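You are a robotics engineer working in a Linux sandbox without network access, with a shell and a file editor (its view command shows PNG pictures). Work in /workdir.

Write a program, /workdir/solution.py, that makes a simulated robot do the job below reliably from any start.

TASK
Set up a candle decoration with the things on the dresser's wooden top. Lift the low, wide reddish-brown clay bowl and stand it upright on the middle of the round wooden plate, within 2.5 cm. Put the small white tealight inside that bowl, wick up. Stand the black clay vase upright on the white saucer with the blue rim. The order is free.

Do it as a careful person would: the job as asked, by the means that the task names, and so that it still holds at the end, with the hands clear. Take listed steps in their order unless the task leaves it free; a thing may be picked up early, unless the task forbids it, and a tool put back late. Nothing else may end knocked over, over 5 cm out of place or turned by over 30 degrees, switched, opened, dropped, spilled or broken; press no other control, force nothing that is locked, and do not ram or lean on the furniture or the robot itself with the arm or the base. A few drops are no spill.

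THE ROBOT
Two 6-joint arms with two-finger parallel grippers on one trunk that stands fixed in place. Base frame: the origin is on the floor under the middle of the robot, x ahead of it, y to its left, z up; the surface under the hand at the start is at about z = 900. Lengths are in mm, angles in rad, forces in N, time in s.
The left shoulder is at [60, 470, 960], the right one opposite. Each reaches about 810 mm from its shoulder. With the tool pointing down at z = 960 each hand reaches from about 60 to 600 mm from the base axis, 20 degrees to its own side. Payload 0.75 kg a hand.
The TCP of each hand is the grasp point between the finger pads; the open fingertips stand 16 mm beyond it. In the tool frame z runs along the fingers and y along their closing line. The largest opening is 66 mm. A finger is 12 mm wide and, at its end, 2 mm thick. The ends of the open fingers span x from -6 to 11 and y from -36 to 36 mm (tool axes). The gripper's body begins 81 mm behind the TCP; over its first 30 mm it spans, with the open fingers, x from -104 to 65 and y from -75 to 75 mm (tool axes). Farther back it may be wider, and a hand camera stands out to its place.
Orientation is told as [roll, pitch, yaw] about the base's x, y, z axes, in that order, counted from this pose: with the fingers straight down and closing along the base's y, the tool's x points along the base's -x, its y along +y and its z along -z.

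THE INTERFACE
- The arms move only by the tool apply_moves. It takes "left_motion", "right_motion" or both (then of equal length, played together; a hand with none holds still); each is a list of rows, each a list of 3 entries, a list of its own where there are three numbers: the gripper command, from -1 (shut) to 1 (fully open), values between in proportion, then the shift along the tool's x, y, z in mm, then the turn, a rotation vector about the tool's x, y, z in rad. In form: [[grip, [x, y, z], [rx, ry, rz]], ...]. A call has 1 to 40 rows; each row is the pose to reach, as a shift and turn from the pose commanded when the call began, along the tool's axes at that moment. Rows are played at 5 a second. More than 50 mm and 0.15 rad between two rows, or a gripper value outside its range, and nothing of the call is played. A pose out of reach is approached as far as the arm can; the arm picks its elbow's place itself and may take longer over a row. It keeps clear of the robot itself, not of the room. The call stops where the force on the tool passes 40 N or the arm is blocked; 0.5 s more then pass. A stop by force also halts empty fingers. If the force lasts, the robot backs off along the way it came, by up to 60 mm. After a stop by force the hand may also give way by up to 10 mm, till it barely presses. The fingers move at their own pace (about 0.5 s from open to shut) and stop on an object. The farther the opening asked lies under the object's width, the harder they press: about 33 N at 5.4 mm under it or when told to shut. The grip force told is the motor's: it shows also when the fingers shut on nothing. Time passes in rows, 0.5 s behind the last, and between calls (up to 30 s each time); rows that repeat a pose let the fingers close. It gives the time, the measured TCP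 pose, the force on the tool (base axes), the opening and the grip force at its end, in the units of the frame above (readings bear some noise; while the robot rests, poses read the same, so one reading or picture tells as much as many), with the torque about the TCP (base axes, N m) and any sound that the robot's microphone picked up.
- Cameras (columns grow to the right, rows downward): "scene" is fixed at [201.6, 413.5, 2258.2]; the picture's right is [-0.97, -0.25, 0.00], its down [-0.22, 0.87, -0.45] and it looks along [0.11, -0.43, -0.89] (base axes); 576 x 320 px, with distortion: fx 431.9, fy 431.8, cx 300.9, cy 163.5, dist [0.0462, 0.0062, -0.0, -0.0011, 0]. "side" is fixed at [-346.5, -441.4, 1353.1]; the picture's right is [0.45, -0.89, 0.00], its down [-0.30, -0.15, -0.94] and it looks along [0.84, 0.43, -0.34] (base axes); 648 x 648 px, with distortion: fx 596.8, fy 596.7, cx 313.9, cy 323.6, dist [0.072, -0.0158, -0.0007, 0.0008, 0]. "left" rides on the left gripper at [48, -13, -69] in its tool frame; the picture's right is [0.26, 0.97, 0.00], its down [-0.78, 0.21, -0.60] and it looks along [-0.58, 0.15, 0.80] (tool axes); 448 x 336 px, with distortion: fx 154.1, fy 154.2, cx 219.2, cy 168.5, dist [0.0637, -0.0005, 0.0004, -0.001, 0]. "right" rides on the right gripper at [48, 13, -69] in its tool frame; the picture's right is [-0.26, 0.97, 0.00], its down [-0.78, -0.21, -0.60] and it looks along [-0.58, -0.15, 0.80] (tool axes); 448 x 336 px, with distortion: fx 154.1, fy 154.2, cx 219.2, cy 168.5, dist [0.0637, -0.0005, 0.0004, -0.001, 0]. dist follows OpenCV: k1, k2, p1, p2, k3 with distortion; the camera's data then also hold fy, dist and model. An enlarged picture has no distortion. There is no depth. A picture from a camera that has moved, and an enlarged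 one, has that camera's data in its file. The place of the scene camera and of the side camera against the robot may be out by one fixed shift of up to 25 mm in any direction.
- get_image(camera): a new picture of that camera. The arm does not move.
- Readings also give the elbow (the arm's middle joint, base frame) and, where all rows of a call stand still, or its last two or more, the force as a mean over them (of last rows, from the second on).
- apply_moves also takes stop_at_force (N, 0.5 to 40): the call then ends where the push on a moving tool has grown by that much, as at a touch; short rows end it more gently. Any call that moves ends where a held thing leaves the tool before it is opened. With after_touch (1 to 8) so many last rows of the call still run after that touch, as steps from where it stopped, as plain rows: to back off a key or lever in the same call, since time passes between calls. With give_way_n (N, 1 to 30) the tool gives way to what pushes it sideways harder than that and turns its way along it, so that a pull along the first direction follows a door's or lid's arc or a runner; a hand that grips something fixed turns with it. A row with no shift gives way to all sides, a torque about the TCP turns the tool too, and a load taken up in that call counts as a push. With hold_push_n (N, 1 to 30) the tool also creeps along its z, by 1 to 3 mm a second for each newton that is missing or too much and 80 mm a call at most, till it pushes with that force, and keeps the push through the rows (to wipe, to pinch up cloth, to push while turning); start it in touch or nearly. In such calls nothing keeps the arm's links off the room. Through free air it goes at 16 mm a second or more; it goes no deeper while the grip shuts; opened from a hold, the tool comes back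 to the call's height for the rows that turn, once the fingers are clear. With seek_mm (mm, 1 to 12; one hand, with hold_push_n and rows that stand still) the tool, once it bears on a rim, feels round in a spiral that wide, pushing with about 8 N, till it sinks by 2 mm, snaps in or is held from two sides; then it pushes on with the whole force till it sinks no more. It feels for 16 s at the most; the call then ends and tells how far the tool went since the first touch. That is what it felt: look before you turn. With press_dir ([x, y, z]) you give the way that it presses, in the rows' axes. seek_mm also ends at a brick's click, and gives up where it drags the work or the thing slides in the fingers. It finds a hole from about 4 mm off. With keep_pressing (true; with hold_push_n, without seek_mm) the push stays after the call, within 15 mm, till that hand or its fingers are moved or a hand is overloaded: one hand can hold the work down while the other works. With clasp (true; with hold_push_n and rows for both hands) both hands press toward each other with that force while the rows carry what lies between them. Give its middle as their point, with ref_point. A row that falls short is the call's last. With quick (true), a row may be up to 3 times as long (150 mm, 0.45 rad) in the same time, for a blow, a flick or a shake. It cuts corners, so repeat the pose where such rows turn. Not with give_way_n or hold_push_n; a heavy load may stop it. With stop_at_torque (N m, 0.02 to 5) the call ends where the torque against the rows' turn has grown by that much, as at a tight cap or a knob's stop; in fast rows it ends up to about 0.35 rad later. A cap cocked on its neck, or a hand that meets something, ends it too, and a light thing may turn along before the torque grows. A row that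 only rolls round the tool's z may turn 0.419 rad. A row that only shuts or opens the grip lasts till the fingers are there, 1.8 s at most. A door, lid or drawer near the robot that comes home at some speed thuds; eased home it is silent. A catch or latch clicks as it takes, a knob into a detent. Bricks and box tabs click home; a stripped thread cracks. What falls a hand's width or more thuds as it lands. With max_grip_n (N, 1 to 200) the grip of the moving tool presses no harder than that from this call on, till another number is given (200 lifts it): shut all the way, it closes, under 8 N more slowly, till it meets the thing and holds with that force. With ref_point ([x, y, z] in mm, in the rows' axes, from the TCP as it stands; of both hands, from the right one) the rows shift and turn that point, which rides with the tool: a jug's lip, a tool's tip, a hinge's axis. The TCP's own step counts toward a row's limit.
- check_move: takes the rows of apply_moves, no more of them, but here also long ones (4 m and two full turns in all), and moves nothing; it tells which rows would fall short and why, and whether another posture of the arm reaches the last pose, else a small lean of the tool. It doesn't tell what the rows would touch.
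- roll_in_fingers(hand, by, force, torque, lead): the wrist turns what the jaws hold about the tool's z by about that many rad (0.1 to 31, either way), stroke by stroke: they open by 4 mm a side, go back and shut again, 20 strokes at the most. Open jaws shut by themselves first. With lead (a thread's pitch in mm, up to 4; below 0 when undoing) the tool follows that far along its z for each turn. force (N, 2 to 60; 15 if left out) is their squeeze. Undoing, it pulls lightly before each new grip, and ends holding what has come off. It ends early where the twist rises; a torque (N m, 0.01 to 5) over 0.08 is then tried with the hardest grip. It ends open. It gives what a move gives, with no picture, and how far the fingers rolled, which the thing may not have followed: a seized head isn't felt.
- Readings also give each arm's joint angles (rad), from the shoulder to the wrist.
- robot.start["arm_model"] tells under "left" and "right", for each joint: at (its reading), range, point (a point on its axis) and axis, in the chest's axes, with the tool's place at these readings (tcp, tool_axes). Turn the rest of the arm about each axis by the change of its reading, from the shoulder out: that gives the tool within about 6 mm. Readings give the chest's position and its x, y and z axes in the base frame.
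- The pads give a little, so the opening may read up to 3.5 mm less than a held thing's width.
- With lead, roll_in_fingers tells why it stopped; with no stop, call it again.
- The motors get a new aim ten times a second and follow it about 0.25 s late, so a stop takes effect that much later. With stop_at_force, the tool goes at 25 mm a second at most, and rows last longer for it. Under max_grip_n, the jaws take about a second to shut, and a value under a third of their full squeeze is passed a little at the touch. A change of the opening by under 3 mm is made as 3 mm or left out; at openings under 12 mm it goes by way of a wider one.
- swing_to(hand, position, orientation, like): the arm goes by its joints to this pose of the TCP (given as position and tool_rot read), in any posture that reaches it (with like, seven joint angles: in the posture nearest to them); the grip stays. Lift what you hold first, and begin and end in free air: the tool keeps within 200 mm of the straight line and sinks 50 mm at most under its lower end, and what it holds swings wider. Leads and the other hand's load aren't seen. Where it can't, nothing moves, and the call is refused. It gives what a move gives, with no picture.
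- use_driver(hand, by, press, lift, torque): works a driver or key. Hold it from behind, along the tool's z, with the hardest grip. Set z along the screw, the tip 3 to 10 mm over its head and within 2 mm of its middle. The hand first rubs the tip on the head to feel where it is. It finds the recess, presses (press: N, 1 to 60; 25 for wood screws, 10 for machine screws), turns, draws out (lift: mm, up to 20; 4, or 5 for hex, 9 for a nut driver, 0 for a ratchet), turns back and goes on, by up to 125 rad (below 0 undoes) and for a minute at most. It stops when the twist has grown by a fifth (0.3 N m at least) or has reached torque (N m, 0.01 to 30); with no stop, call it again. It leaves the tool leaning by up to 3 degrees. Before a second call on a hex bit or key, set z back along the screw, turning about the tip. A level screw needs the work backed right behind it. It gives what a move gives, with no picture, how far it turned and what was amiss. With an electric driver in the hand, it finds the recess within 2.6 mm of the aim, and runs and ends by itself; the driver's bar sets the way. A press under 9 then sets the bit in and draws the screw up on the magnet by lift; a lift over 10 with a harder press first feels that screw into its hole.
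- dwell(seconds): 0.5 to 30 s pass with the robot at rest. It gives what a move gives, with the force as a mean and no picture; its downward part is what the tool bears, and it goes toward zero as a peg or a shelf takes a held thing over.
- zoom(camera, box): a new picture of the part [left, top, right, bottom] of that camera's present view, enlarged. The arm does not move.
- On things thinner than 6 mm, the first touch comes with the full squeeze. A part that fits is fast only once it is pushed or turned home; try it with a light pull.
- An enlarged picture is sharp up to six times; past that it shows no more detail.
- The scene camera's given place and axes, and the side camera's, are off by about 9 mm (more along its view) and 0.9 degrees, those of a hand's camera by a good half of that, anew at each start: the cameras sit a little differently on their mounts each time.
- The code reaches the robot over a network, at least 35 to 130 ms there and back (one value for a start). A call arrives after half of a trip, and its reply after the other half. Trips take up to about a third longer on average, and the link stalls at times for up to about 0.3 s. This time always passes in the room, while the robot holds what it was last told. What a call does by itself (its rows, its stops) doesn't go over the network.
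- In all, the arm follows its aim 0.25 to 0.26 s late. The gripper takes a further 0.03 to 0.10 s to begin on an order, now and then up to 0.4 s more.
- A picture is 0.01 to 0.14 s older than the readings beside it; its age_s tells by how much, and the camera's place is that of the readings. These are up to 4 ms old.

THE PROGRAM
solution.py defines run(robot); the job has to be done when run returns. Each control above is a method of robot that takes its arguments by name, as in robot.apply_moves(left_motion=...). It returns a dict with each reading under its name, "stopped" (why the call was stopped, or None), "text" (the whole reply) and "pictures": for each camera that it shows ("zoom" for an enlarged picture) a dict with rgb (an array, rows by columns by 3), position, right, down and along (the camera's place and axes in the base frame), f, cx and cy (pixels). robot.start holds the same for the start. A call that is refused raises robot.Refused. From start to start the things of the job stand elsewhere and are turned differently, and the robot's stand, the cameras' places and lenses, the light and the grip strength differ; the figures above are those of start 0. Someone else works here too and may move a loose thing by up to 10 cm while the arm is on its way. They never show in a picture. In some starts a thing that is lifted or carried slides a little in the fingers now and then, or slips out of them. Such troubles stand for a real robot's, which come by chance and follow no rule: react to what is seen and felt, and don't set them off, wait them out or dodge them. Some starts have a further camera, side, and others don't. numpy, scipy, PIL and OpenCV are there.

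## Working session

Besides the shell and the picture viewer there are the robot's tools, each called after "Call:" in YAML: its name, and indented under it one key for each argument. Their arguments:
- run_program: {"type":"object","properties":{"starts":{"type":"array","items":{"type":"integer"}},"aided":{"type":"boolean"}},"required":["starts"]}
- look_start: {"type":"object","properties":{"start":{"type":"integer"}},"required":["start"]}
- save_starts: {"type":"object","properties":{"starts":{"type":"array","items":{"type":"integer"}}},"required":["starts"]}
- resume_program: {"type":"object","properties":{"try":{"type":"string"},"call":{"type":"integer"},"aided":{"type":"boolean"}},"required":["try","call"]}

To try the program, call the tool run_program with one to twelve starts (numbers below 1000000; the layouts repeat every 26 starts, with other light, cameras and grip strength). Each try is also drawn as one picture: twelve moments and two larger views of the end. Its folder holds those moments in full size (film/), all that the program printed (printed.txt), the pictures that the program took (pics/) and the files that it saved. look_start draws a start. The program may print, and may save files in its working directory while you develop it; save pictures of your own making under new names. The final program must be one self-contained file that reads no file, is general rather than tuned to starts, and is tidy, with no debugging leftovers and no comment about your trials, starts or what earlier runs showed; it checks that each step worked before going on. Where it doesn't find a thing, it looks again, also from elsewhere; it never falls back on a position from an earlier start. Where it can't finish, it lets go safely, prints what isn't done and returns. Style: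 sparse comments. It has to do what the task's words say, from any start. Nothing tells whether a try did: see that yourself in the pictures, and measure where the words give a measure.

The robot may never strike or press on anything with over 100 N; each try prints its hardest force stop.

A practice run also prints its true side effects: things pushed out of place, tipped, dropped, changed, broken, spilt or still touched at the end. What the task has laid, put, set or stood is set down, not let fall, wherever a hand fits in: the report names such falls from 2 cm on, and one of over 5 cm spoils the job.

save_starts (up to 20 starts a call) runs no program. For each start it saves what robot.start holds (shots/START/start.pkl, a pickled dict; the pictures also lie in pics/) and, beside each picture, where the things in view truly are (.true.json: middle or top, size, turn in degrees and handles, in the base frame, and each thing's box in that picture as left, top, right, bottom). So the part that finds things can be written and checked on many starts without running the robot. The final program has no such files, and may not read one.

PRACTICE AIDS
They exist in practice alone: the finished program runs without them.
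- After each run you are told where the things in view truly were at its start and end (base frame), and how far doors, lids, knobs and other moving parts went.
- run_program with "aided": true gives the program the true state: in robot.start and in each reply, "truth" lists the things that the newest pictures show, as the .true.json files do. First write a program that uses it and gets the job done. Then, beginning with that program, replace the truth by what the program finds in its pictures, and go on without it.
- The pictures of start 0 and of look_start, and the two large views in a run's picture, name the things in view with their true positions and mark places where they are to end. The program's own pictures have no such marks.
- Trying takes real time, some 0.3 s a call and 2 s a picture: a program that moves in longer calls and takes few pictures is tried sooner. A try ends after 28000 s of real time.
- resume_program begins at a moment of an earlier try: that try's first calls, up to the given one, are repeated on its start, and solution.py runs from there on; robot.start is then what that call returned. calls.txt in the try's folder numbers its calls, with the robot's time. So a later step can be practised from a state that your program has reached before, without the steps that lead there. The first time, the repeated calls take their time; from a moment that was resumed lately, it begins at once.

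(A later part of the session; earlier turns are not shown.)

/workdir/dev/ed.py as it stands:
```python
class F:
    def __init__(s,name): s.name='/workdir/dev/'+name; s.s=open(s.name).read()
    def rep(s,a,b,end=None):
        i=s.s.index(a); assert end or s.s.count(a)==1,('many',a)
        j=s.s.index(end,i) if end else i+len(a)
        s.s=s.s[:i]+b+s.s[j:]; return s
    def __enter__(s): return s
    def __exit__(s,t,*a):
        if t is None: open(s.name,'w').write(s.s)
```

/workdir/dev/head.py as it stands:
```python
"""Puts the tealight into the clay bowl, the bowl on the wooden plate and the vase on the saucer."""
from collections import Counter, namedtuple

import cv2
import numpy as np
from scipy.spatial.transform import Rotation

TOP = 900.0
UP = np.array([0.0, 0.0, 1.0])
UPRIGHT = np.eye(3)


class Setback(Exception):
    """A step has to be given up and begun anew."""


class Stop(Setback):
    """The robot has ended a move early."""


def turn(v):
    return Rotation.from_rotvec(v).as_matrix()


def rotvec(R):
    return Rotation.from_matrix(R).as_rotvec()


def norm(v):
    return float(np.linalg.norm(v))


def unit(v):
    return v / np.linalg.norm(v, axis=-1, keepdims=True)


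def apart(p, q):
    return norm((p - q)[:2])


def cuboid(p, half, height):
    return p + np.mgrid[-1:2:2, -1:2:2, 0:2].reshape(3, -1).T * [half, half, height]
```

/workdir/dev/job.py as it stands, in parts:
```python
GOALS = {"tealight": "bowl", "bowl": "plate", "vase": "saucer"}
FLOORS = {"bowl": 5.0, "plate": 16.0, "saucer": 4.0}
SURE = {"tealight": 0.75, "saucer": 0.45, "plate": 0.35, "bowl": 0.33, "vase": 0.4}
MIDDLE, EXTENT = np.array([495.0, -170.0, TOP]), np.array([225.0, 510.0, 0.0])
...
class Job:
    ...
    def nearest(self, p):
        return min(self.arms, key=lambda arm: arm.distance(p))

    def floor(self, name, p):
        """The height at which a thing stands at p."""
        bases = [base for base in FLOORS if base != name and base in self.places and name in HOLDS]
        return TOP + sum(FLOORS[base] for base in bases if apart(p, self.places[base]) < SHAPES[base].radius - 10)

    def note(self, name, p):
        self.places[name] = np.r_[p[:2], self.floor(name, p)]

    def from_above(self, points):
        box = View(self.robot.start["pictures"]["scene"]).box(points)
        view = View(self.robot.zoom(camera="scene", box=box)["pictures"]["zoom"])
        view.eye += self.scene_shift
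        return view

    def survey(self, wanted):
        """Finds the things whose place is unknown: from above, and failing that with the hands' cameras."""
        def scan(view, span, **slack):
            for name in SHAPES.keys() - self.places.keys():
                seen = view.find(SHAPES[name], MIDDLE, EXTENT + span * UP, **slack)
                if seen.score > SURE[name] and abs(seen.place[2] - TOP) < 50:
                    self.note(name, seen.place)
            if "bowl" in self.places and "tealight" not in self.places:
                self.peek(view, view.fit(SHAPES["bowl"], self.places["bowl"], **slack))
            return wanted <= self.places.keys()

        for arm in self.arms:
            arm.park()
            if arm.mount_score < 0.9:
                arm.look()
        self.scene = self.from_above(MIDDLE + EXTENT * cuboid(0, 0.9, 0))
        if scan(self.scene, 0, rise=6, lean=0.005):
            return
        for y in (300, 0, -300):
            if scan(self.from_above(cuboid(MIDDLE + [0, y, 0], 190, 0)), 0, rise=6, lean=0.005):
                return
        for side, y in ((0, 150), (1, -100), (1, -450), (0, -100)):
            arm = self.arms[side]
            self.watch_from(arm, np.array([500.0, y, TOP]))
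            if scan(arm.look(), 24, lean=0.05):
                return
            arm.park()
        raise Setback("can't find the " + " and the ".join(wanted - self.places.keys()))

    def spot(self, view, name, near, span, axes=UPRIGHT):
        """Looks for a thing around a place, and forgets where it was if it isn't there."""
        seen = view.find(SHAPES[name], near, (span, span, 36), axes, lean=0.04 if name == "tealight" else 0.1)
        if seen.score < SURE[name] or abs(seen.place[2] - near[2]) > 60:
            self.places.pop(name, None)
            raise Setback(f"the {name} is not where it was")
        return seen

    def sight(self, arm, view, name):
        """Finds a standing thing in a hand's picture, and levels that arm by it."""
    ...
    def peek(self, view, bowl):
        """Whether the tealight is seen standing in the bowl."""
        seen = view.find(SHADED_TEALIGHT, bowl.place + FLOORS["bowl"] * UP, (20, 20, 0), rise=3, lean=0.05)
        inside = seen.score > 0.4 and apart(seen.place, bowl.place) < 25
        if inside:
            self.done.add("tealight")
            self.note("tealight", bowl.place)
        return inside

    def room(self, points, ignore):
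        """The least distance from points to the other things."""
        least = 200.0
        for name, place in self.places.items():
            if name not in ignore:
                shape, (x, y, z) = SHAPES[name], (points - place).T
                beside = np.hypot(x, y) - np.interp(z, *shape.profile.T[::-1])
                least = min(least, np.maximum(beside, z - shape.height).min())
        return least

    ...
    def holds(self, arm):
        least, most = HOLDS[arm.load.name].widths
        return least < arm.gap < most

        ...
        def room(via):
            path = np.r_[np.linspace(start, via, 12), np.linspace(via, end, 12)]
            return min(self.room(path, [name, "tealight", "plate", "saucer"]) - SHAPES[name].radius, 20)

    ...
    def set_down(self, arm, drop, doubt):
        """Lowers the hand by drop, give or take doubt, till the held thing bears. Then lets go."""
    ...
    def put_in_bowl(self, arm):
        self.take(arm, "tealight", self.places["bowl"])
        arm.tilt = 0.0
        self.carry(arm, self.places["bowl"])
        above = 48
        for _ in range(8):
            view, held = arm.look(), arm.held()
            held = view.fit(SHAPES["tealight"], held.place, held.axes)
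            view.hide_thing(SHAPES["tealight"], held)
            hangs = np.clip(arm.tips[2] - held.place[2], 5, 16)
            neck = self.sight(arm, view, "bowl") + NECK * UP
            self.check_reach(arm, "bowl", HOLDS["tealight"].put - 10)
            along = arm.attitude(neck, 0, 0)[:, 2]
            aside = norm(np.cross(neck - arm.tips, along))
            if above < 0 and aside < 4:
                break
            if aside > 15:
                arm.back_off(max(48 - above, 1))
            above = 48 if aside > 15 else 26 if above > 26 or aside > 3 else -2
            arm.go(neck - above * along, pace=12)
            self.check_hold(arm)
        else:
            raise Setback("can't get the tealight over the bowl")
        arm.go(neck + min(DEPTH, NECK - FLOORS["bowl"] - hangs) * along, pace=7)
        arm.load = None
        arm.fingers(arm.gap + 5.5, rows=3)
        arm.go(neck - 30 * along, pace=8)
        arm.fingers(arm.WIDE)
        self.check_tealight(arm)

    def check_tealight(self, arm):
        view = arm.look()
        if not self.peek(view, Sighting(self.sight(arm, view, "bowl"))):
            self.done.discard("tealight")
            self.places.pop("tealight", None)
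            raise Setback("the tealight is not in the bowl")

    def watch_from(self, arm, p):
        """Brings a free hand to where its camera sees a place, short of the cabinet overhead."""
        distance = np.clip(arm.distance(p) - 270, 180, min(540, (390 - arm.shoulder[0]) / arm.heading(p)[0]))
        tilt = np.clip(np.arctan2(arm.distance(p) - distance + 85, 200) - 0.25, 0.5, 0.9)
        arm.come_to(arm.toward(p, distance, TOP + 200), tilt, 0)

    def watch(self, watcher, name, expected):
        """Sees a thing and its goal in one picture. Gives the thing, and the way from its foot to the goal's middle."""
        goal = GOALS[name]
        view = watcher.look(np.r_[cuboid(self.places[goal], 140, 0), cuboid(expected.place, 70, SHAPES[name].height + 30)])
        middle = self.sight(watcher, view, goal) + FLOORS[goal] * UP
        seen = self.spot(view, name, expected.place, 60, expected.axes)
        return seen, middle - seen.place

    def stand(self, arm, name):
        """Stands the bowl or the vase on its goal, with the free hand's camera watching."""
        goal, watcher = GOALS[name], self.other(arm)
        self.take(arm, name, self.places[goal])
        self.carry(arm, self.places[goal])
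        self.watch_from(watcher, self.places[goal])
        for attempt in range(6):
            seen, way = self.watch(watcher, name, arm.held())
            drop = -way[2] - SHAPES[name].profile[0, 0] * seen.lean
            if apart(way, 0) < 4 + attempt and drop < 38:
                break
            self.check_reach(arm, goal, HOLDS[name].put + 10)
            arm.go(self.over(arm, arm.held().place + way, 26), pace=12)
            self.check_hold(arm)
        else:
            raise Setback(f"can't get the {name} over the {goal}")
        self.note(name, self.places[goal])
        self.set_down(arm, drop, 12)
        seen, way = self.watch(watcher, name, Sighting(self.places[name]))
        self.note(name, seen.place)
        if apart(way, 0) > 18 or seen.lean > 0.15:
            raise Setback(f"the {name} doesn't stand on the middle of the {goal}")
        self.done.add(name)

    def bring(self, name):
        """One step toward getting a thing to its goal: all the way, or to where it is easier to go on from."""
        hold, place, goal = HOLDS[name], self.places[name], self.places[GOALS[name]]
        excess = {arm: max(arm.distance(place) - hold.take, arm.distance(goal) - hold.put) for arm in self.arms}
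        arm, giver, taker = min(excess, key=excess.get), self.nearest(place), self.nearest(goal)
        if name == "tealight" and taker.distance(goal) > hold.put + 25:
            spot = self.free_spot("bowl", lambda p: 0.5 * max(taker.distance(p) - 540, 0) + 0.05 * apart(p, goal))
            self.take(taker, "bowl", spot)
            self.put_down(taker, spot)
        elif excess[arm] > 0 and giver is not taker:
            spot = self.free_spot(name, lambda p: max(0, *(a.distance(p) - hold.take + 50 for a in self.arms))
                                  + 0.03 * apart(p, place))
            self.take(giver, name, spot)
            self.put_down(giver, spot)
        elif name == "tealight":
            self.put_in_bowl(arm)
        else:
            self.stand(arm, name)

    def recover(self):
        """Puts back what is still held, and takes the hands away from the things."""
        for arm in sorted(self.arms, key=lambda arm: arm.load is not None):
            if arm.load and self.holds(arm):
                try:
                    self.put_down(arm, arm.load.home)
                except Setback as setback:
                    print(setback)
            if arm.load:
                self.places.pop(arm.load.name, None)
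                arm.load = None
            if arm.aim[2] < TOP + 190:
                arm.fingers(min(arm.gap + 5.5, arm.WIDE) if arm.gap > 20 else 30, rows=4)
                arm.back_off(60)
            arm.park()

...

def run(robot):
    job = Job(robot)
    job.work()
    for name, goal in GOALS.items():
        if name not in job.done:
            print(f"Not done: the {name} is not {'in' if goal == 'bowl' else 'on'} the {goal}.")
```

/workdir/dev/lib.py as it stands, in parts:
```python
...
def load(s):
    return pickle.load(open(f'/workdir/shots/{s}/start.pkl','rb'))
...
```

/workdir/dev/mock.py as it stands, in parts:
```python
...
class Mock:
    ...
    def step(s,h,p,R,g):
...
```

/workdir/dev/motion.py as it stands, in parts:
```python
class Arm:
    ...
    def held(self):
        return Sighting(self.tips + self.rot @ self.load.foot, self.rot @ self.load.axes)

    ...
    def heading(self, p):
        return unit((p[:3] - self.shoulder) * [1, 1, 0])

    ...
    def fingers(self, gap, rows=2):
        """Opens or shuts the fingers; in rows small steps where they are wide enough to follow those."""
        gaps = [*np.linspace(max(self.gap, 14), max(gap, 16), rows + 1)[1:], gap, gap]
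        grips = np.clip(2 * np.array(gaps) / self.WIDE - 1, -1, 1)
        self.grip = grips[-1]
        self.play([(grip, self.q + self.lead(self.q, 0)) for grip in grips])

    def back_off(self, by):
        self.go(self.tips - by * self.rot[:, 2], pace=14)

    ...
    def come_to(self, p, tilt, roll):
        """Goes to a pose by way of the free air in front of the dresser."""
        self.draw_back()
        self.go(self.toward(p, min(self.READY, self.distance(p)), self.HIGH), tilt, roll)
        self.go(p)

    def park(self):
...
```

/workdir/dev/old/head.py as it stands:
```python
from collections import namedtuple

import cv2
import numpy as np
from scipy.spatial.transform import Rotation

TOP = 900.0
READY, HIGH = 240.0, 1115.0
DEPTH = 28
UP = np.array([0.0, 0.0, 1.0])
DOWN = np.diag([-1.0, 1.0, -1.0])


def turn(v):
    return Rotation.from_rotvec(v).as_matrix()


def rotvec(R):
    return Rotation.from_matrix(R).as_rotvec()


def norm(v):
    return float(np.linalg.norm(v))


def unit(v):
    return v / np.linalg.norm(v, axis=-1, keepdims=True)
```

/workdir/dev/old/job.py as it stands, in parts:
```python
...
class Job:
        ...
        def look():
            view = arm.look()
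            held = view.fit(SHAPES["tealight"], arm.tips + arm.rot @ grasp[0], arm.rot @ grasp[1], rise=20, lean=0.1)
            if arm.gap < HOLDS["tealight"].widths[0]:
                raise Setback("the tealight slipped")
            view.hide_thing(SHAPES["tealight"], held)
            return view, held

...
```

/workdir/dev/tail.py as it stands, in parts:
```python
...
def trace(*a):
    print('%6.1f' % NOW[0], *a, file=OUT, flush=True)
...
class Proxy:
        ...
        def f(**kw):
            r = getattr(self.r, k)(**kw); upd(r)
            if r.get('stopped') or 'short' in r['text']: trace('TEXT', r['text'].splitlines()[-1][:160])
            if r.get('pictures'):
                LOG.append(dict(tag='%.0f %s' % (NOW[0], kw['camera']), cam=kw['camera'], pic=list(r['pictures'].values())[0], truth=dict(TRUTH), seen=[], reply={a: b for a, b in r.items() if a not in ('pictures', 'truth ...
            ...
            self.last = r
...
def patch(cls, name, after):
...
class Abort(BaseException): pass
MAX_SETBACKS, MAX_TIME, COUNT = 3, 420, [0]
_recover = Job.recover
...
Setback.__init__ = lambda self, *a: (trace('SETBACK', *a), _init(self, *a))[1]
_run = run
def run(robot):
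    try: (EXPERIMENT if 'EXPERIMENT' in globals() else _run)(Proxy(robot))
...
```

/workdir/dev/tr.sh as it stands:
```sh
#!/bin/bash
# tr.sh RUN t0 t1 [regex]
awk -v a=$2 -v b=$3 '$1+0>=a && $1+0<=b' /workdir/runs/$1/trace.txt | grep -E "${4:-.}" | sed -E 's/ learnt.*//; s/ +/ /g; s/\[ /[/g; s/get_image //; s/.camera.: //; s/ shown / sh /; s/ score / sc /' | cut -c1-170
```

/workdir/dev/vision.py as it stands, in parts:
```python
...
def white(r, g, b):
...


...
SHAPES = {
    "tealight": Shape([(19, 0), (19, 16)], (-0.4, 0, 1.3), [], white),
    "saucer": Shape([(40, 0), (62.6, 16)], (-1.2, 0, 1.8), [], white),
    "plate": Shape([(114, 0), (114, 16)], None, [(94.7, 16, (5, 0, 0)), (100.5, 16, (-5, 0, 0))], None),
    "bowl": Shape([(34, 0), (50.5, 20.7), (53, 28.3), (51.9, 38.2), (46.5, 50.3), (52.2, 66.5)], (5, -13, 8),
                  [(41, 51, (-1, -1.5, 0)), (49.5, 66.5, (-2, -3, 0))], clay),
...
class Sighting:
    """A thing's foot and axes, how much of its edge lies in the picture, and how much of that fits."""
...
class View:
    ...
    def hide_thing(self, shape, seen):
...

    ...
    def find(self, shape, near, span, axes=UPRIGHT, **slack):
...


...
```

View /workdir/view/a.png

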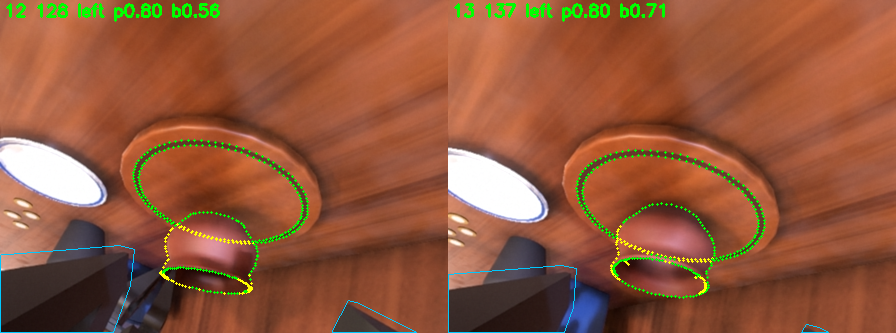

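```bash
cd /workdir/dev; python - <<'E'
from ed import F
with F('job.py') as f:
    f.rep('SURE = {"tealight": 0.75, "saucer": 0.45, "plate": 0.35, "bowl": 0.33, "vase": 0.4}',
          'SURE = {"vase": 0.35, "bowl": 0.33, "saucer": 0.4, "plate": 0.35, "tealight": 0.72}')
    f.rep('    def survey(self, wanted):','''    def scan(self, view, found, span, **slack):
        """Adds to found what else a picture shows, and notes which things it shows at their goals."""
        shown = {}
        for name, sure in SURE.items():
            seen = view.find(SHAPES[name], MIDDLE, EXTENT + span * UP, **slack)
            if seen.score > sure + span / 240 and abs(seen.place[2] - TOP) < 50:
                shown[name] = seen.place
                if name == "bowl" and self.peek(view, seen):
                    shown["tealight"] = seen.place
                if name != "plate":
                    view.hide_thing(SHAPES[name], seen)
            if "tealight" in shown and name == "plate":
                break
        for name, goal in GOALS.items():
            if name in shown and goal in shown and apart(shown[name], shown[goal]) < 15:
                self.done.add(name)
            elif name in shown and goal in shown and apart(shown[name], shown[goal]) > 24:
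                self.done.discard(name)
        for name in [name for name in ("plate", "saucer", *GOALS) if name in shown and name not in found]:
            self.note(name, shown[name])
            found.add(name)

    def survey(self):
        """Finds the things anew: from above, and with the hands' cameras if one that is needed is still missing."""
        def missing():
            return {thing for name, goal in GOALS.items() if name not in self.done for thing in (name, goal)} - found

        found = set()
        for arm in self.arms:
            arm.park()
            if arm.mount_score < 0.9:
                arm.look()
        whole = MIDDLE + EXTENT * cuboid(0, 0.9, 0)
        self.scene = self.from_above(whole)
        self.scan(copy.deepcopy(self.scene), found, 0, rise=6, lean=0.005)
        for y in (0, -300, 300):
            if len(found) < len(SHAPES):
                self.scan(self.from_above(cuboid(MIDDLE + [0, y, 0], 190, 0)), found, 0, rise=6, lean=0.005)
        for side, y in ((0, 150), (1, -100), (1, -450), (0, -100)):
            arm = self.arms[side]
            if missing():
                self.watch_from(arm, np.array([500.0, y, TOP]))
                self.scan(arm.look(), found, 24, lean=0.05)
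                arm.park()
        for name in missing():
            self.places.pop(name, None)

''','    def spot(self')
    f.rep('''        """Looks for a thing around a place, and forgets where it was if it isn't there."""\n''','')
    f.rep('''            self.places.pop(name, None)
            raise Setback(f"the {name} is not where it was")''','''            raise Setback(f"the {name} is not where it was")''')
    f.rep('''        inside = seen.score > 0.4''','''        return seen.score > 0.4 and apart(seen.place, bowl.place) < 25

''','    def room(self')
    f.rep('''        arm.fingers(arm.WIDE)
        self.check_tealight(arm)
''','''        arm.fingers(arm.WIDE)
        view = arm.look()
        if not self.peek(view, Sighting(self.sight(arm, view, "bowl"))):
            raise Setback("the tealight is not in the bowl")
        self.note("tealight", self.places["bowl"])
        self.done.add("tealight")

''','    def watch_from')
    f.rep('''        middle = self.sight(watcher, view, goal)''','''        seen = self.spot(view, name, expected.place, 100, expected.axes)
        view.hide_thing(SHAPES[name], seen)
        eye, axes = view.eye, view.axes
        middle = self.sight(watcher, view, goal) + FLOORS[goal] * UP
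        levelling = view.axes @ axes.T
        seen = Sighting(view.eye + levelling @ (seen.place - eye), levelling @ seen.axes)
        return seen, middle - seen.place

''','    def stand(self')
    f.rep('    def recover(self):','''    def attempt(self, step, *args):
        try:
            step(*args)
            return True
        except (Setback, self.robot.Refused) as setback:
            print(setback)
            return False

    def withdraw(self, arm):
        if arm.load and self.holds(arm):
            foot = arm.held().place
            self.set_down(arm, foot[2] - self.floor(arm.load.name, foot), 20)
        arm.load = None
        if arm.aim[2] < TOP + 190:
            arm.fingers(min(arm.gap + 5.5, arm.WIDE) if arm.gap > 20 else 30, rows=4)
            arm.back_off(60)
        arm.park()

    def recover(self):
        """Puts back what is still held, and takes the hands away from the things."""
        for arm in sorted(self.arms, key=lambda arm: arm.load is not None):
            if arm.load and self.holds(arm):
                self.attempt(self.put_down, arm, arm.load.home)
            any(self.attempt(self.withdraw, arm) for _ in range(3))

    def work(self):
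        """Goes on till a look at the whole finds nothing left that can be done."""
        tries = Counter()
        while to_do := self.attempt(self.survey) and [name for name in GOALS if name not in self.done and tries[name] < 5]:
            for name in to_do:
                tries[name] += 1
                if not self.attempt(self.finish, name):
                    self.recover()
                    break


''','def run(robot)')
    f.rep('    def bring(self, name):','''    def finish(self, name):
        for thing in {name, GOALS[name]} - self.places.keys():
            raise Setback(f"can't find the {thing}")
        for _ in range(4):
            if name not in self.done:
                self.bring(name)

    def bring(self, name):''')
with F('head.py') as f:
    f.rep('from collections','import copy\nfrom collections')
E
sed -n '/def scan/,/def spot/p' job.py | head -5; grep -n "places.pop" job.py
```

```text
    def scan(self, view, found, span, **slack):
        """Adds to found what else a picture shows, and notes which things it shows at their goals."""
        shown = {}
        for name, sure in SURE.items():
            seen = view.find(SHAPES[name], MIDDLE, EXTENT + span * UP, **slack)
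93:            self.places.pop(name, None)
```

```bash
cd /workdir/dev; python - <<'E'
from ed import F
with F('head.py') as f:
    f.rep('import copy\n','')
with F('job.py') as f:
    f.rep('''        for name, sure in SURE.items():
            seen = view''','''        for name, sure in SURE.items():
            if name in shown:
                continue
            seen = view''')
    f.rep('''            if "tealight" in shown and name == "plate":
                break
''','')
    f.rep('''        whole = MIDDLE + EXTENT * cuboid(0, 0.9, 0)
        self.scene = self.from_above(whole)
        self.scan(copy.deepcopy(self.scene), found, 0, rise=6, lean=0.005)''','''        self.scene = self.from_above(MIDDLE + EXTENT * cuboid(0, 0.9, 0))
        self.scan(self.scene, found, 0, rise=6, lean=0.005)''')
    f.rep('''        for side, y in ((0, 150)''','''        if "tealight" in missing() and "bowl" in found:
            arm = self.nearest(self.places["bowl"])
            arm.come_to(self.places["bowl"] + 130 * UP - 20 * arm.heading(self.places["bowl"]), 0, 0)
            self.scan(arm.look(), found, 24, lean=0.05)
            arm.park()
        for side, y in ((0, 150)''')
    f.rep('''        for thing in {name, GOALS[name]} - self.places.keys():
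            raise Setback(f"can't find the {thing}")
''','''        lost = {name, GOALS[name]} - self.places.keys()
        if lost:
            raise Setback("can't find the " + " and the ".join(lost))
''')
    f.rep('''        while to_do :=''','''        for _ in range(18):
            try:
                self.survey()
                to_do = [name for name in GOALS if name not in self.done and tries[name] < 5]
                if not to_do:
                    return
                for name in to_do:
                    tries[name] += 1
                    self.finish(name)
            except (Setback, self.robot.Refused) as setback:
                print(setback)
                self.recover()


''','def run(robot)')
    f.rep('''    job.work()
''','''    try:
        job.work()
    except Exception as error:
        print(f"Giving up: {error!r}")
        job.recover()
''')
with F('tail.py') as f:
    f.rep("_run = run\n",'''_work = Job.work
def _work2(self):
    try: _work(self)
    except Exception: trace(traceback.format_exc()); print(traceback.format_exc()[-600:]); raise Abort
Job.work = _work2
patch(Job, 'survey', lambda j, r: trace('SURVEYED', sorted(j.done), {n: np.round(p).astype(int).tolist() for n, p in j.places.items()}))
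_run = run
''')
    f.rep("MAX_SETBACKS, MAX_TIME, COUNT = 3, 420, [0]","MAX_SETBACKS, MAX_TIME, COUNT = 4, 520, [0]")
E
time python mock.py 2>&1 | cut -c1-220; ./build.sh tail.py; python t_tail.py | tail -8
```

```text
0 3 [0, 1, 2] 205s 22p put_d-rt put_i-lt stand-rb stand-rv | -press=-7(take-rb)
1 3 [0, 1, 2] 154s 19p put_i-lt stand-lb stand-rv | -leanb=-16(take-lb)
2 3 [0, 1, 2] 158s 19p put_i-lt stand-lb stand-rv | cab=16(take-lb l tips [ 497.  250. 1028.] pt [ 500.  249. 1279.] cabx 515) -leant=-12(take-lt) -leanb=-16(take-lb)
3 3 [0, 2, 3] 191s 22p put_i-lt put_d-lb stand-rb stand-rv | -leant=-22(take-lt) -leanb=-10(take-rb)
4 3 [0, 2, 2] 152s 19p put_i-lt stand-lb stand-rv | 
5 3 [0, 1, 2] 207s 22p put_d-rt put_i-lt stand-rb stand-rv | -leant=-14(put_d-rt) -leanb=-14(take-rb)
6 3 [0, 1, 2] 159s 19p put_i-lt stand-rb stand-rv | 
7 3 [0, 1, 2] 155s 19p put_i-lt stand-lb stand-rv | -leanb=-16(take-lb)
8 3 [0, 1, 2] 170s 19p put_i-lt stand-rb stand-rv | -wrist=-600() -leant=-21(take-lt)
9 3 [0, 1, 3] 143s 19p put_i-rt stand-rb stand-rv | -leant=-23(take-rt)
10 3 [0, 1, 2] 205s 22p put_d-rt put_i-lt stand-rb stand-rv | -leanb=-14(take-rb)
11 3 [0, 4, 5] 200s 22p put_d-rt put_i-lt stand-rb stand-rv | -leant=-12(take-lt)
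12 3 [0, 1, 2] 152s 19p put_i-lt stand-lb stand-rv | cab=19(take-lt l tips [ 450.  191. 1025.] pt [ 453.  189. 1276.] cabx 465) -leanb=-16(take-lb)
13 3 [0, 1, 2] 167s 19p put_i-lt stand-rb stand-rv | -wrist=-604() -leanb=-11(take-rb)
14 3 [0, 1, 2] 151s 19p put_i-lt stand-lb stand-rv | -leanb=-13(take-lb)
15 3 [0, 2, 2] 157s 19p put_i-lt stand-lb stand-rv | -leant=-17(take-lt)
16 3 [0, 3, 3] 192s 22p put_d-rt put_i-lt stand-rb stand-rv | -leant=-16(take-lt)
17 3 [0, 1, 2] 197s 22p put_i-lt put_d-lb stand-rb stand-rv | cab=19(take-lb l tips [ 500.  220. 1025.] pt [ 496.  222. 1276.] cabx 515) -leanb=-13(take-rb)
19 3 [0, 1, 2] 156s 19p put_i-lt stand-rb stand-rv | 
20 3 [0, 1, 2] 162s 19p put_i-lt stand-rb stand-rv | -press=-7(take-rb) -leanb=-20(take-rb)
21 3 [0, 1, 1] 189s 22p put_i-lt put_d-lb stand-rb stand-rv | 
22 3 [0, 1, 2] 163s 19p put_i-lt stand-lb stand-rv | -wrist=-585() cab=17(take-lb l tips [ 452.  187. 1027.] pt [ 455.  185. 1278.] cabx 465) -leanb=-14(take-lb)
23 3 [0, 1, 2] 165s 19p put_i-lt stand-rb stand-rv | -leanb=-14(take-rb)
24 3 [0, 1, 2] 154s 19p put_i-lt stand-lb stand-rv | -leant=-13(take-lt) -leanb=-14(take-lb)
25 3 [0, 1, 2] 152s 19p put_i-lt stand-lb stand-rv | -leanb=-15(take-lb)
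1040 /workdir/solution.py
the tealight is not where it was
the tealight is not where it was
the tealight is not where it was
the tealight is not where it was
aborted
end 24
real	0m33.732s
user	0m32.815s
sys	0m0.394s
```

Call:
run_program:
  starts: [0,3,9,20]
  aided: true

```text
start 0: the program ran to its end; ended at 215 s after 114 calls; force stops 0; side effects: none; picture: runs/014_start0/film.png
truly, at the start (base frame, mm): clay bowl middle [473.0, 75.0, 934.0], turned 14.0 degrees; wooden plate middle [618.0, -179.0, 908.0], turned 177.0 degrees; tealight middle [350.0, -194.0, 908.0], turned 118.0 degrees; clay bowl top [473.0, 75.0, 905.0], turned 14.0 degrees; black clay vase middle [515.0, -454.0, 993.0], turned -75.0 degrees; saucer middle [385.0, -305.0, 908.0], turned -83.0 degrees; radio volume knob middle [554.0, 445.0, 956.0], turned to 0.0 degrees (shut 0.0, open 270.0); radio tuning knob middle [547.0, 399.0, 956.0], turned to 0.0 degrees (shut 0.0, open 270.0); radio middle [612.0, 489.0, 996.0], turned -98.0 degrees; felt polishing block middle [500.0, 261.0, 917.0], turned -90.0 degrees; coin middle [420.0, -459.0, 901.0], turned -90.0 degrees; wine tumbler middle [606.0, 474.0, 1359.0], turned -72.0 degrees; wine tumbler middle [608.0, 567.0, 1359.0], turned -110.0 degrees; coin middle [440.0, -494.0, 901.0], turned -90.0 degrees; coin middle [420.0, -529.0, 901.0], turned -90.0 degrees; wine tumbler middle [608.0, 661.0, 1359.0], turned -89.0 degrees
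truly, at the end (base frame, mm): clay bowl middle [620.0, -180.0, 950.0], turned -2.0 degrees; wooden plate middle [618.0, -179.0, 908.0], turned 177.0 degrees; tealight middle [624.0, -188.0, 929.0], turned 72.0 degrees; clay bowl top [620.0, -180.0, 921.0], turned -2.0 degrees; black clay vase middle [382.0, -296.0, 997.0], turned -45.0 degrees; saucer middle [385.0, -305.0, 908.0], turned -83.0 degrees; coin middle [420.0, -459.0, 901.0], turned -90.0 degrees; coin middle [420.0, -529.0, 901.0], turned -90.0 degrees; coin middle [440.0, -494.0, 901.0], turned -90.0 degrees; coin middle [440.0, -564.0, 901.0], turned -90.0 degrees; radio volume knob middle [554.0, 445.0, 956.0], turned to 0.0 degrees (shut 0.0, open 270.0); radio tuning knob middle [547.0, 399.0, 956.0], turned to 0.0 degrees (shut 0.0, open 270.0); felt polishing block middle [500.0, 261.0, 917.0], turned -90.0 degrees; radio middle [612.0, 489.0, 996.0], turned -98.0 degrees
truly, parts that move: radio volume knob turns from 0 (shut) to 270 (open) degrees: 0 at the start, 0 to 0 on the way, 0 at the end; radio tuning knob turns from 0 (shut) to 270 (open) degrees: 0 at the start, 0 to 0 on the way, 0 at the end; button tin lid turns from 0 (shut) to 100 (open) degrees: -0 at the start, -0 to -0 on the way, -0 at the end; dresser top drawer slides from 0 (shut) to 310 (open) mm: 0 at the start, 0 to 0 on the way, 0 at the end; coin tin lid turns from 0 (shut) to 100 (open) degrees: -0 at the start, -0 to -0 on the way, -0 at the end; sweet tin lid turns from 0 (shut) to 100 (open) degrees: -0 at the start, -0 to -0 on the way, -0 at the end
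end 215.0

start 3: the program ran to its end; ended at 211 s after 112 calls; force stops 0; side effects: none; picture: runs/014_start3/film.png
truly, at the start (base frame, mm): clay bowl middle [547.0, 120.0, 934.0], turned -90.0 degrees; wooden plate middle [649.0, -89.0, 908.0], turned 77.0 degrees; tealight middle [428.0, 68.0, 908.0], turned 147.0 degrees; clay bowl top [547.0, 120.0, 905.0], turned -90.0 degrees; black clay vase middle [521.0, -318.0, 993.0], turned -158.0 degrees; saucer middle [410.0, -131.0, 908.0], turned 3.0 degrees; radio volume knob middle [601.0, 504.0, 956.0], turned to 0.0 degrees (shut 0.0, open 270.0); radio middle [659.0, 548.0, 996.0], turned -98.0 degrees; radio tuning knob middle [594.0, 458.0, 956.0], turned to 0.0 degrees (shut 0.0, open 270.0); coin middle [467.0, -400.0, 901.0], turned -90.0 degrees; spare mate gourd middle [595.0, -67.0, 1363.0], turned -89.0 degrees; spare mate gourd middle [598.0, -168.0, 1363.0], turned -90.0 degrees; dresser top drawer middle [497.0, -110.0, 747.0], slid to 0.0 (shut 0.0, open 310.0); coin middle [487.0, -435.0, 901.0], turned -90.0 degrees
truly, at the end (base frame, mm): clay bowl middle [647.0, -93.0, 950.0], turned -120.0 degrees; wooden plate middle [649.0, -89.0, 908.0], turned 77.0 degrees; tealight middle [648.0, -99.0, 929.0], turned 146.0 degrees; clay bowl top [647.0, -93.0, 921.0], turned -120.0 degrees; black clay vase middle [402.0, -130.0, 997.0], turned -134.0 degrees; saucer middle [410.0, -131.0, 908.0], turned 3.0 degrees; coin middle [467.0, -470.0, 901.0], turned -90.0 degrees; coin middle [467.0, -400.0, 901.0], turned -90.0 degrees; coin middle [487.0, -505.0, 901.0], turned -90.0 degrees; coin middle [487.0, -435.0, 901.0], turned -90.0 degrees; radio tuning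 knob middle [594.0, 458.0, 956.0], turned to 0.0 degrees (shut 0.0, open 270.0); felt polishing block middle [547.0, 320.0, 917.0], turned -90.0 degrees; radio volume knob middle [601.0, 504.0, 956.0], turned to 0.0 degrees (shut 0.0, open 270.0)
truly, parts that move: radio volume knob turns from 0 (shut) to 270 (open) degrees: 0 at the start, 0 to 0 on the way, 0 at the end; radio tuning knob turns from 0 (shut) to 270 (open) degrees: 0 at the start, 0 to 0 on the way, 0 at the end; dresser top drawer slides from 0 (shut) to 310 (open) mm: 0 at the start, 0 to 0 on the way, 0 at the end; dresser third drawer slides from 0 (shut) to 310 (open) mm: 0 at the start, 0 to 0 on the way, 0 at the end; button tin lid turns from 0 (shut) to 100 (open) degrees: -0 at the start, -0 to -0 on the way, -0 at the end; coin tin lid turns from 0 (shut) to 100 (open) degrees: -0 at the start, -0 to -0 on the way, -0 at the end
end 207.3

start 9: the program ran to its end; ended at 248 s after 114 calls; force stops 0; side effects: none; picture: runs/014_start9/film.png
truly, at the start (base frame, mm): clay bowl middle [325.0, 73.0, 934.0], turned -134.0 degrees; wooden plate middle [553.0, -187.0, 908.0], turned 89.0 degrees; tealight middle [382.0, -241.0, 908.0], turned 108.0 degrees; clay bowl top [325.0, 73.0, 905.0], turned -134.0 degrees; black clay vase middle [475.0, -392.0, 993.0], turned -96.0 degrees; saucer middle [333.0, -398.0, 908.0], turned -93.0 degrees; radio volume knob middle [504.0, 399.0, 956.0], turned to 0.0 degrees (shut 0.0, open 270.0); radio tuning knob middle [497.0, 353.0, 956.0], turned to 0.0 degrees (shut 0.0, open 270.0); radio middle [562.0, 443.0, 996.0], turned -98.0 degrees; wine tumbler middle [556.0, 474.0, 1359.0], turned -72.0 degrees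; coffee cup middle [552.0, -390.0, 1345.0], turned -90.0 degrees; coin middle [370.0, -505.0, 901.0], turned -90.0 degrees; coin middle [390.0, -540.0, 901.0], turned -90.0 degrees; coffee cup middle [553.0, -506.0, 1345.0], turned -91.0 degrees; coin middle [370.0, -575.0, 901.0], turned -90.0 degrees; felt polishing block middle [450.0, 215.0, 917.0], turned -90.0 degrees
truly, at the end (base frame, mm): clay bowl middle [328.0, 79.0, 934.0], turned -134.0 degrees; wooden plate middle [553.0, -187.0, 908.0], turned 89.0 degrees; tealight middle [326.0, 80.0, 913.0], turned 160.0 degrees; clay bowl top [328.0, 79.0, 905.0], turned -134.0 degrees; black clay vase middle [475.0, -392.0, 993.0], turned -96.0 degrees; saucer middle [333.0, -398.0, 908.0], turned -93.0 degrees; felt polishing block middle [450.0, 215.0, 917.0], turned -90.0 degrees; dresser top drawer middle [447.0, -60.0, 747.0], slid to 0.0 (shut 0.0, open 310.0); fork middle [430.0, -14.0, 727.0], turned -89.0 degrees; soup spoon middle [428.0, -60.0, 727.0], turned -91.0 degrees; soup spoon middle [426.0, -123.0, 727.0], turned -90.0 degrees; open tin of wax middle [610.0, 215.0, 911.0], turned -90.0 degrees; radio tuning knob middle [497.0, 353.0, 956.0], turned to 0.0 degrees (shut 0.0, open 270.0); soup spoon middle [425.0, -187.0, 727.0], turned -89.0 degrees; radio volume knob middle [504.0, 399.0, 956.0], turned to 0.0 degrees (shut 0.0, open 270.0); radio middle [562.0, 443.0, 996.0], turned -98.0 degrees
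truly, parts that move: radio volume knob turns from 0 (shut) to 270 (open) degrees: 0 at the start, 0 to 0 on the way, 0 at the end; radio tuning knob turns from 0 (shut) to 270 (open) degrees: 0 at the start, 0 to 0 on the way, 0 at the end; button tin lid turns from 0 (shut) to 100 (open) degrees: -0 at the start, -0 to -0 on the way, -0 at the end; dresser top drawer slides from 0 (shut) to 310 (open) mm: 0 at the start, 0 to 0 on the way, 0 at the end; dresser third drawer slides from 0 (shut) to 310 (open) mm: 0 at the start, 0 to 0 on the way, 0 at the end
the bowl is not in the fingers
the bowl is not in the fingers
the bowl is not in the fingers
the bowl is not in the fingers
aborted
end 247.6

start 20: the program ran to its end; ended at 181 s after 88 calls; force stops 0; side effects: none; picture: runs/014_start20/film.png
truly, at the start (base frame, mm): clay bowl middle [457.0, 146.0, 934.0], turned 157.0 degrees; wooden plate middle [580.0, -79.0, 908.0], turned 83.0 degrees; tealight middle [359.0, 138.0, 908.0], turned -90.0 degrees; clay bowl top [457.0, 146.0, 905.0], turned 157.0 degrees; black clay vase middle [560.0, -310.0, 993.0], turned -90.0 degrees; saucer middle [331.0, -117.0, 908.0], turned 28.0 degrees; coin middle [430.0, -350.0, 901.0], turned -90.0 degrees; spare mate gourd middle [548.0, -118.0, 1363.0], turned -90.0 degrees; coin middle [450.0, -385.0, 901.0], turned -90.0 degrees; spare mate gourd middle [545.0, -17.0, 1363.0], turned -89.0 degrees; clay jug middle [564.0, 105.0, 1394.0], turned -90.0 degrees; coin middle [430.0, -420.0, 901.0], turned -90.0 degrees; felt polishing block middle [510.0, 370.0, 917.0], turned -90.0 degrees; dresser top drawer middle [447.0, -60.0, 747.0], slid to 0.0 (shut 0.0, open 310.0); coin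 middle [450.0, -455.0, 901.0], turned -90.0 degrees; coffee cup middle [552.0, -390.0, 1345.0], turned -90.0 degrees
truly, at the end (base frame, mm): clay bowl middle [578.0, -80.0, 950.0], turned 134.0 degrees; wooden plate middle [580.0, -79.0, 908.0], turned 83.0 degrees; tealight middle [574.0, -91.0, 929.0], turned -145.0 degrees; clay bowl top [578.0, -80.0, 921.0], turned 134.0 degrees; black clay vase middle [327.0, -120.0, 997.0], turned -72.0 degrees; saucer middle [331.0, -117.0, 908.0], turned 28.0 degrees; coin middle [430.0, -420.0, 901.0], turned -90.0 degrees; coin middle [450.0, -455.0, 901.0], turned -90.0 degrees; coin middle [430.0, -350.0, 901.0], turned -90.0 degrees; coin middle [450.0, -385.0, 901.0], turned -90.0 degrees; felt polishing block middle [510.0, 370.0, 917.0], turned -90.0 degrees; radio tuning knob middle [557.0, 508.0, 956.0], turned to 0.0 degrees (shut 0.0, open 270.0); coffee cup middle [553.0, -506.0, 1345.0], turned -91.0 degrees; coffee cup middle [552.0, -390.0, 1345.0], turned -90.0 degrees; radio volume knob middle [564.0, 554.0, 956.0], turned to 0.0 degrees (shut 0.0, open 270.0); button tin lid middle [608.0, -500.0, 1024.0], turned to -0.0 degrees (shut 0.0, open 100.0)
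truly, parts that move: dresser top drawer slides from 0 (shut) to 310 (open) mm: 0 at the start, 0 to 0 on the way, 0 at the end; radio tuning knob turns from 0 (shut) to 270 (open) degrees: 0 at the start, 0 to 0 on the way, 0 at the end; radio volume knob turns from 0 (shut) to 270 (open) degrees: 0 at the start, 0 to 0 on the way, 0 at the end; button tin lid turns from 0 (shut) to 100 (open) degrees: -0 at the start, -0 to -0 on the way, -0 at the end; dresser third drawer slides from 0 (shut) to 310 (open) mm: 0 at the start, 0 to 0 on the way, 0 at the end; coin tin lid turns from 0 (shut) to 100 (open) degrees: -0 at the start, -0 to -0 on the way, -0 at the end
end 180.6
```

```bash
cd /workdir; grep -n "SETBACK\|fingers\|##" runs/014_start9/trace.txt | cut -c1-120 | head -40; dev/tr.sh 014_start9 60 118 | tail -42
```

```text
6:   2.1 ## survey
23:   8.6 ## take right tealight [434.   0. 900.]
30:  16.4 fingers r 60 -> 60.1 0.1 miss [-0.6  0.3  0.3]
53:  30.5 fingers r 0 -> 35.8 30.4 miss [ 0.4  0.1 -0.5]
56:  32.4 ## put_down right [434.   0. 900.]
61:  40.2 ## set_down right 92.92458067326004 12
69:  48.0 fingers r 60 -> 60.2 0.1 miss [-0.4 -0.8 -1.7]
74:  51.5 ## put_in_bowl left
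75:  51.5 ## take left tealight [311.7  78.2 900. ]
78:  62.6 fingers r 66.0 -> 65.9 0.0 miss [ 0.5 -0.6  0.4]
84:  74.2 fingers l 60 -> 60.1 0.1 miss [1.1 0.7 3.6]
94:  83.2 fingers l 0 -> 36.1 30.4 miss [-0.  -1.2  0.5]
126: 101.3 fingers l 41.6 -> 41.3 0.0 miss [-0.2  0.5 -0.7]
128: 105.9 fingers l 66.0 -> 65.9 0.1 miss [ 0.5  0.6 -2.2]
133: 105.9 ## stand right bowl
134: 105.9 ## take right bowl [ 545.8 -183.5  900. ]
142: 123.1 fingers r 36 -> 36.0 0.0 miss [ 2.5 -1.4 -2.1]
148: 132.2 fingers r 0 -> 0.0 24.0 miss [-0.5 -0.3 -2.9]
149: 132.2 SETBACK the bowl is not in the fingers
150: 132.2 ## recover
151: 134.0 fingers r 30 -> 30.5 0.1 miss [-0.5 -1.  -5.8]
155: 151.5 fingers r 66.0 -> 65.9 0.0 miss [-0.6 -1.1 -0.1]
156: 151.5 ## survey
164: 151.5 ## stand right bowl
165: 151.5 ## take right bowl [ 545.9 -183.5  900. ]
171: 162.3 fingers r 36 -> 36.0 0.0 miss [ 1.4 -0.2 -0.5]
179: 171.5 fingers r 0 -> 0.0 21.5 miss [-0.2  0.7  0.5]
180: 171.5 SETBACK the bowl is not in the fingers
181: 171.5 ## recover
182: 173.6 fingers r 30 -> 30.0 0.0 miss [-0.3 -0.1 -1. ]
186: 187.8 fingers r 66.0 -> 65.9 0.0 miss [-0.3 -0.5 -1.2]
187: 187.8 ## survey
195: 187.8 ## stand right bowl
196: 187.8 ## take right bowl [ 545.9 -183.4  900. ]
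202: 198.6 fingers r 36 -> 36.0 0.0 miss [ 0.1  0.3 -0.1]
208: 208.3 fingers r 0 -> 0.0 23.6 miss [-0.1 -0.2 -3.4]
209: 208.3 SETBACK the bowl is not in the fingers
210: 208.3 ## recover
211: 210.1 fingers r 30 -> 30.0 0.1 miss [ 0.4 -1.1 -6.8]
215: 227.0 fingers r 66.0 -> 65.9 0.1 miss [ 1.3 -2.2 -0.8]
 85.0 true tealight [435.0, 7.0, 949.0] 3 [940.0, 958.0]
 85.0 go l [435. 8.5 947.5] tilt 15 roll 16 w 576 miss [-0.2 -0.4 -2.9] F 8 gap 36.1
 87.3 true tealight [433.0, 8.0, 1004.0] 8 [992.0, 1015.0]
 87.3 go l [434.6 9.7 1007.1] tilt 21 roll 16 w 575 miss [0.4 -0.1 2.6] F 22 gap 36.1
 91.7 true tealight [311.0, 77.0, 1007.0] 13 [994.0, 1020.0]
 91.7 go l [313. 77.7 1008.6] tilt 0 roll 0 w 539 miss [-0.9 -1.2 -1. ] F 7 gap 36.1
 91.7 pic 12 {'left'}
 91.7 seen tealight [311. 80.2 1007.6] lean [8. 1.2] sh 0.59 fit 0.97 sc 0.73 err [0. 3.2 13.6]
 91.7 seen bowl [326.4 76.8 900.7] lean [0.6 0.6] sh 0.69 fit 0.84 sc 0.69 err [1.4 3.8 0.7]
 91.7 level l [327.6 75.7 900. ] skew [0.9 -0.8 -0.3] raised -0.7
 93.5 true tealight [325.0, 76.0, 980.0] 14 [967.0, 994.0]
 93.5 go l [327.6 75.7 983. ] tilt 0 roll 0 w 539 miss [0.2 -1.8 1. ] F 8 gap 36.1
 93.5 pic 13 {'left'}
 93.5 seen tealight [325.3 78.4 970.2] lean [8.9 10.2] sh 0.64 fit 1.00 sc 0.80 err [0.3 2.4 4.2]
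 93.5 seen bowl [328. 75.5 898.6] lean [0.8 -1. ] sh 0.77 fit 0.88 sc 0.79 err [3. 2.5 -1.4]
 93.5 level l [326.5 74.3 900. ] skew [2.1 -0.9 -0.3] raised 0.7
 95.4 true tealight [325.0, 71.0, 981.0] 13 [968.0, 995.0]
 95.4 go l [326.5 74.3 983. ] tilt 0 roll 0 w 540 miss [-0.8 1.7 -1.1] F 11 gap 36.1
 95.4 pic 14 {'left'}
 95.4 seen tealight [325.3 73.3 971.9] lean [7.6 10. ] sh 0.64 fit 0.94 sc 0.75 err [1.3 2.3 4.9]
 95.4 seen bowl [326.5 74.3 900.2] lean [0. 0.1] sh 0.73 fit 0.88 sc 0.73 err [1.5 1.3 0.2]
 95.4 level l [326.6 74.2 900. ] skew [2.1 -1. -0.3] raised 0.5
 97.3 true tealight [324.0, 72.0, 953.0] 13 [940.0, 967.0]
 97.3 go l [326.6 74.2 955. ] tilt 0 roll 0 w 528 miss [-0.2 0.9 -1.1] F 6 gap 36.1
 97.3 pic 15 {'left'}
 97.3 seen tealight [324.6 74.3 945.4] lean [9.4 10.5] sh 0.64 fit 1.00 sc 0.80 err [0.6 2.3 5.4]
 97.3 seen bowl [326.8 74.3 899.6] lean [-0.1 0.5] sh 0.64 fit 0.91 sc 0.71 err [1.8 1.3 -0.4]
 97.3 level l [327.3 74.4 900. ] skew [1.6 -1.1 -0.3] raised 0.9
 99.5 true tealight [325.0, 72.0, 927.0] 14 [914.0, 941.0]
 99.5 go l [327.3 74.4 930. ] tilt 0 roll 0 w 520 miss [-0.3 0.2 -0.8] F 7 gap 36.1
 101.3 true tealight [324.0, 74.0, 913.0] 0 [905.0, 921.0]
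 101.3 fingers l 41.6 -> 41.3 0.0 miss [-0.2 0.5 -0.7]
 104.1 go l [327.3 74.4 987. ] tilt 0 roll 0 w 542 miss [0.3 0.2 -0.5] F 9 gap 41.4
 105.9 fingers l 66.0 -> 65.9 0.1 miss [0.5 0.6 -2.2]
 105.9 pic 16 {'left'}
 105.9 seen bowl [328.3 74.4 899.1] lean [0.3 -1.3] sh 0.85 fit 0.86 sc 0.67 err [3.3 2.4 -0.9]
 105.9 level l [326.3 73.9 900. ] skew [2.8 -0.7 -0.3] raised 1.8
 105.9 seen tealight [324.9 74. 905. ] lean [-2.2 -2.3] sh 1.00 fit 1.00 sc 1.00 err [0.9 0. 0. ]
 105.9 ## stand right bowl
 105.9 ## take right bowl [545.8 -183.5 900. ]
 110.0 go l [183.1 287.8 1125. ] tilt 0 roll 0 w 443 miss [-0.2 0. -1.6] F 12 gap 65.9
 113.2 go l [189.9 470.1 1125. ] tilt 0 roll 0 w 403 miss [1. 0.3 0.2] F 10 gap 65.9
```

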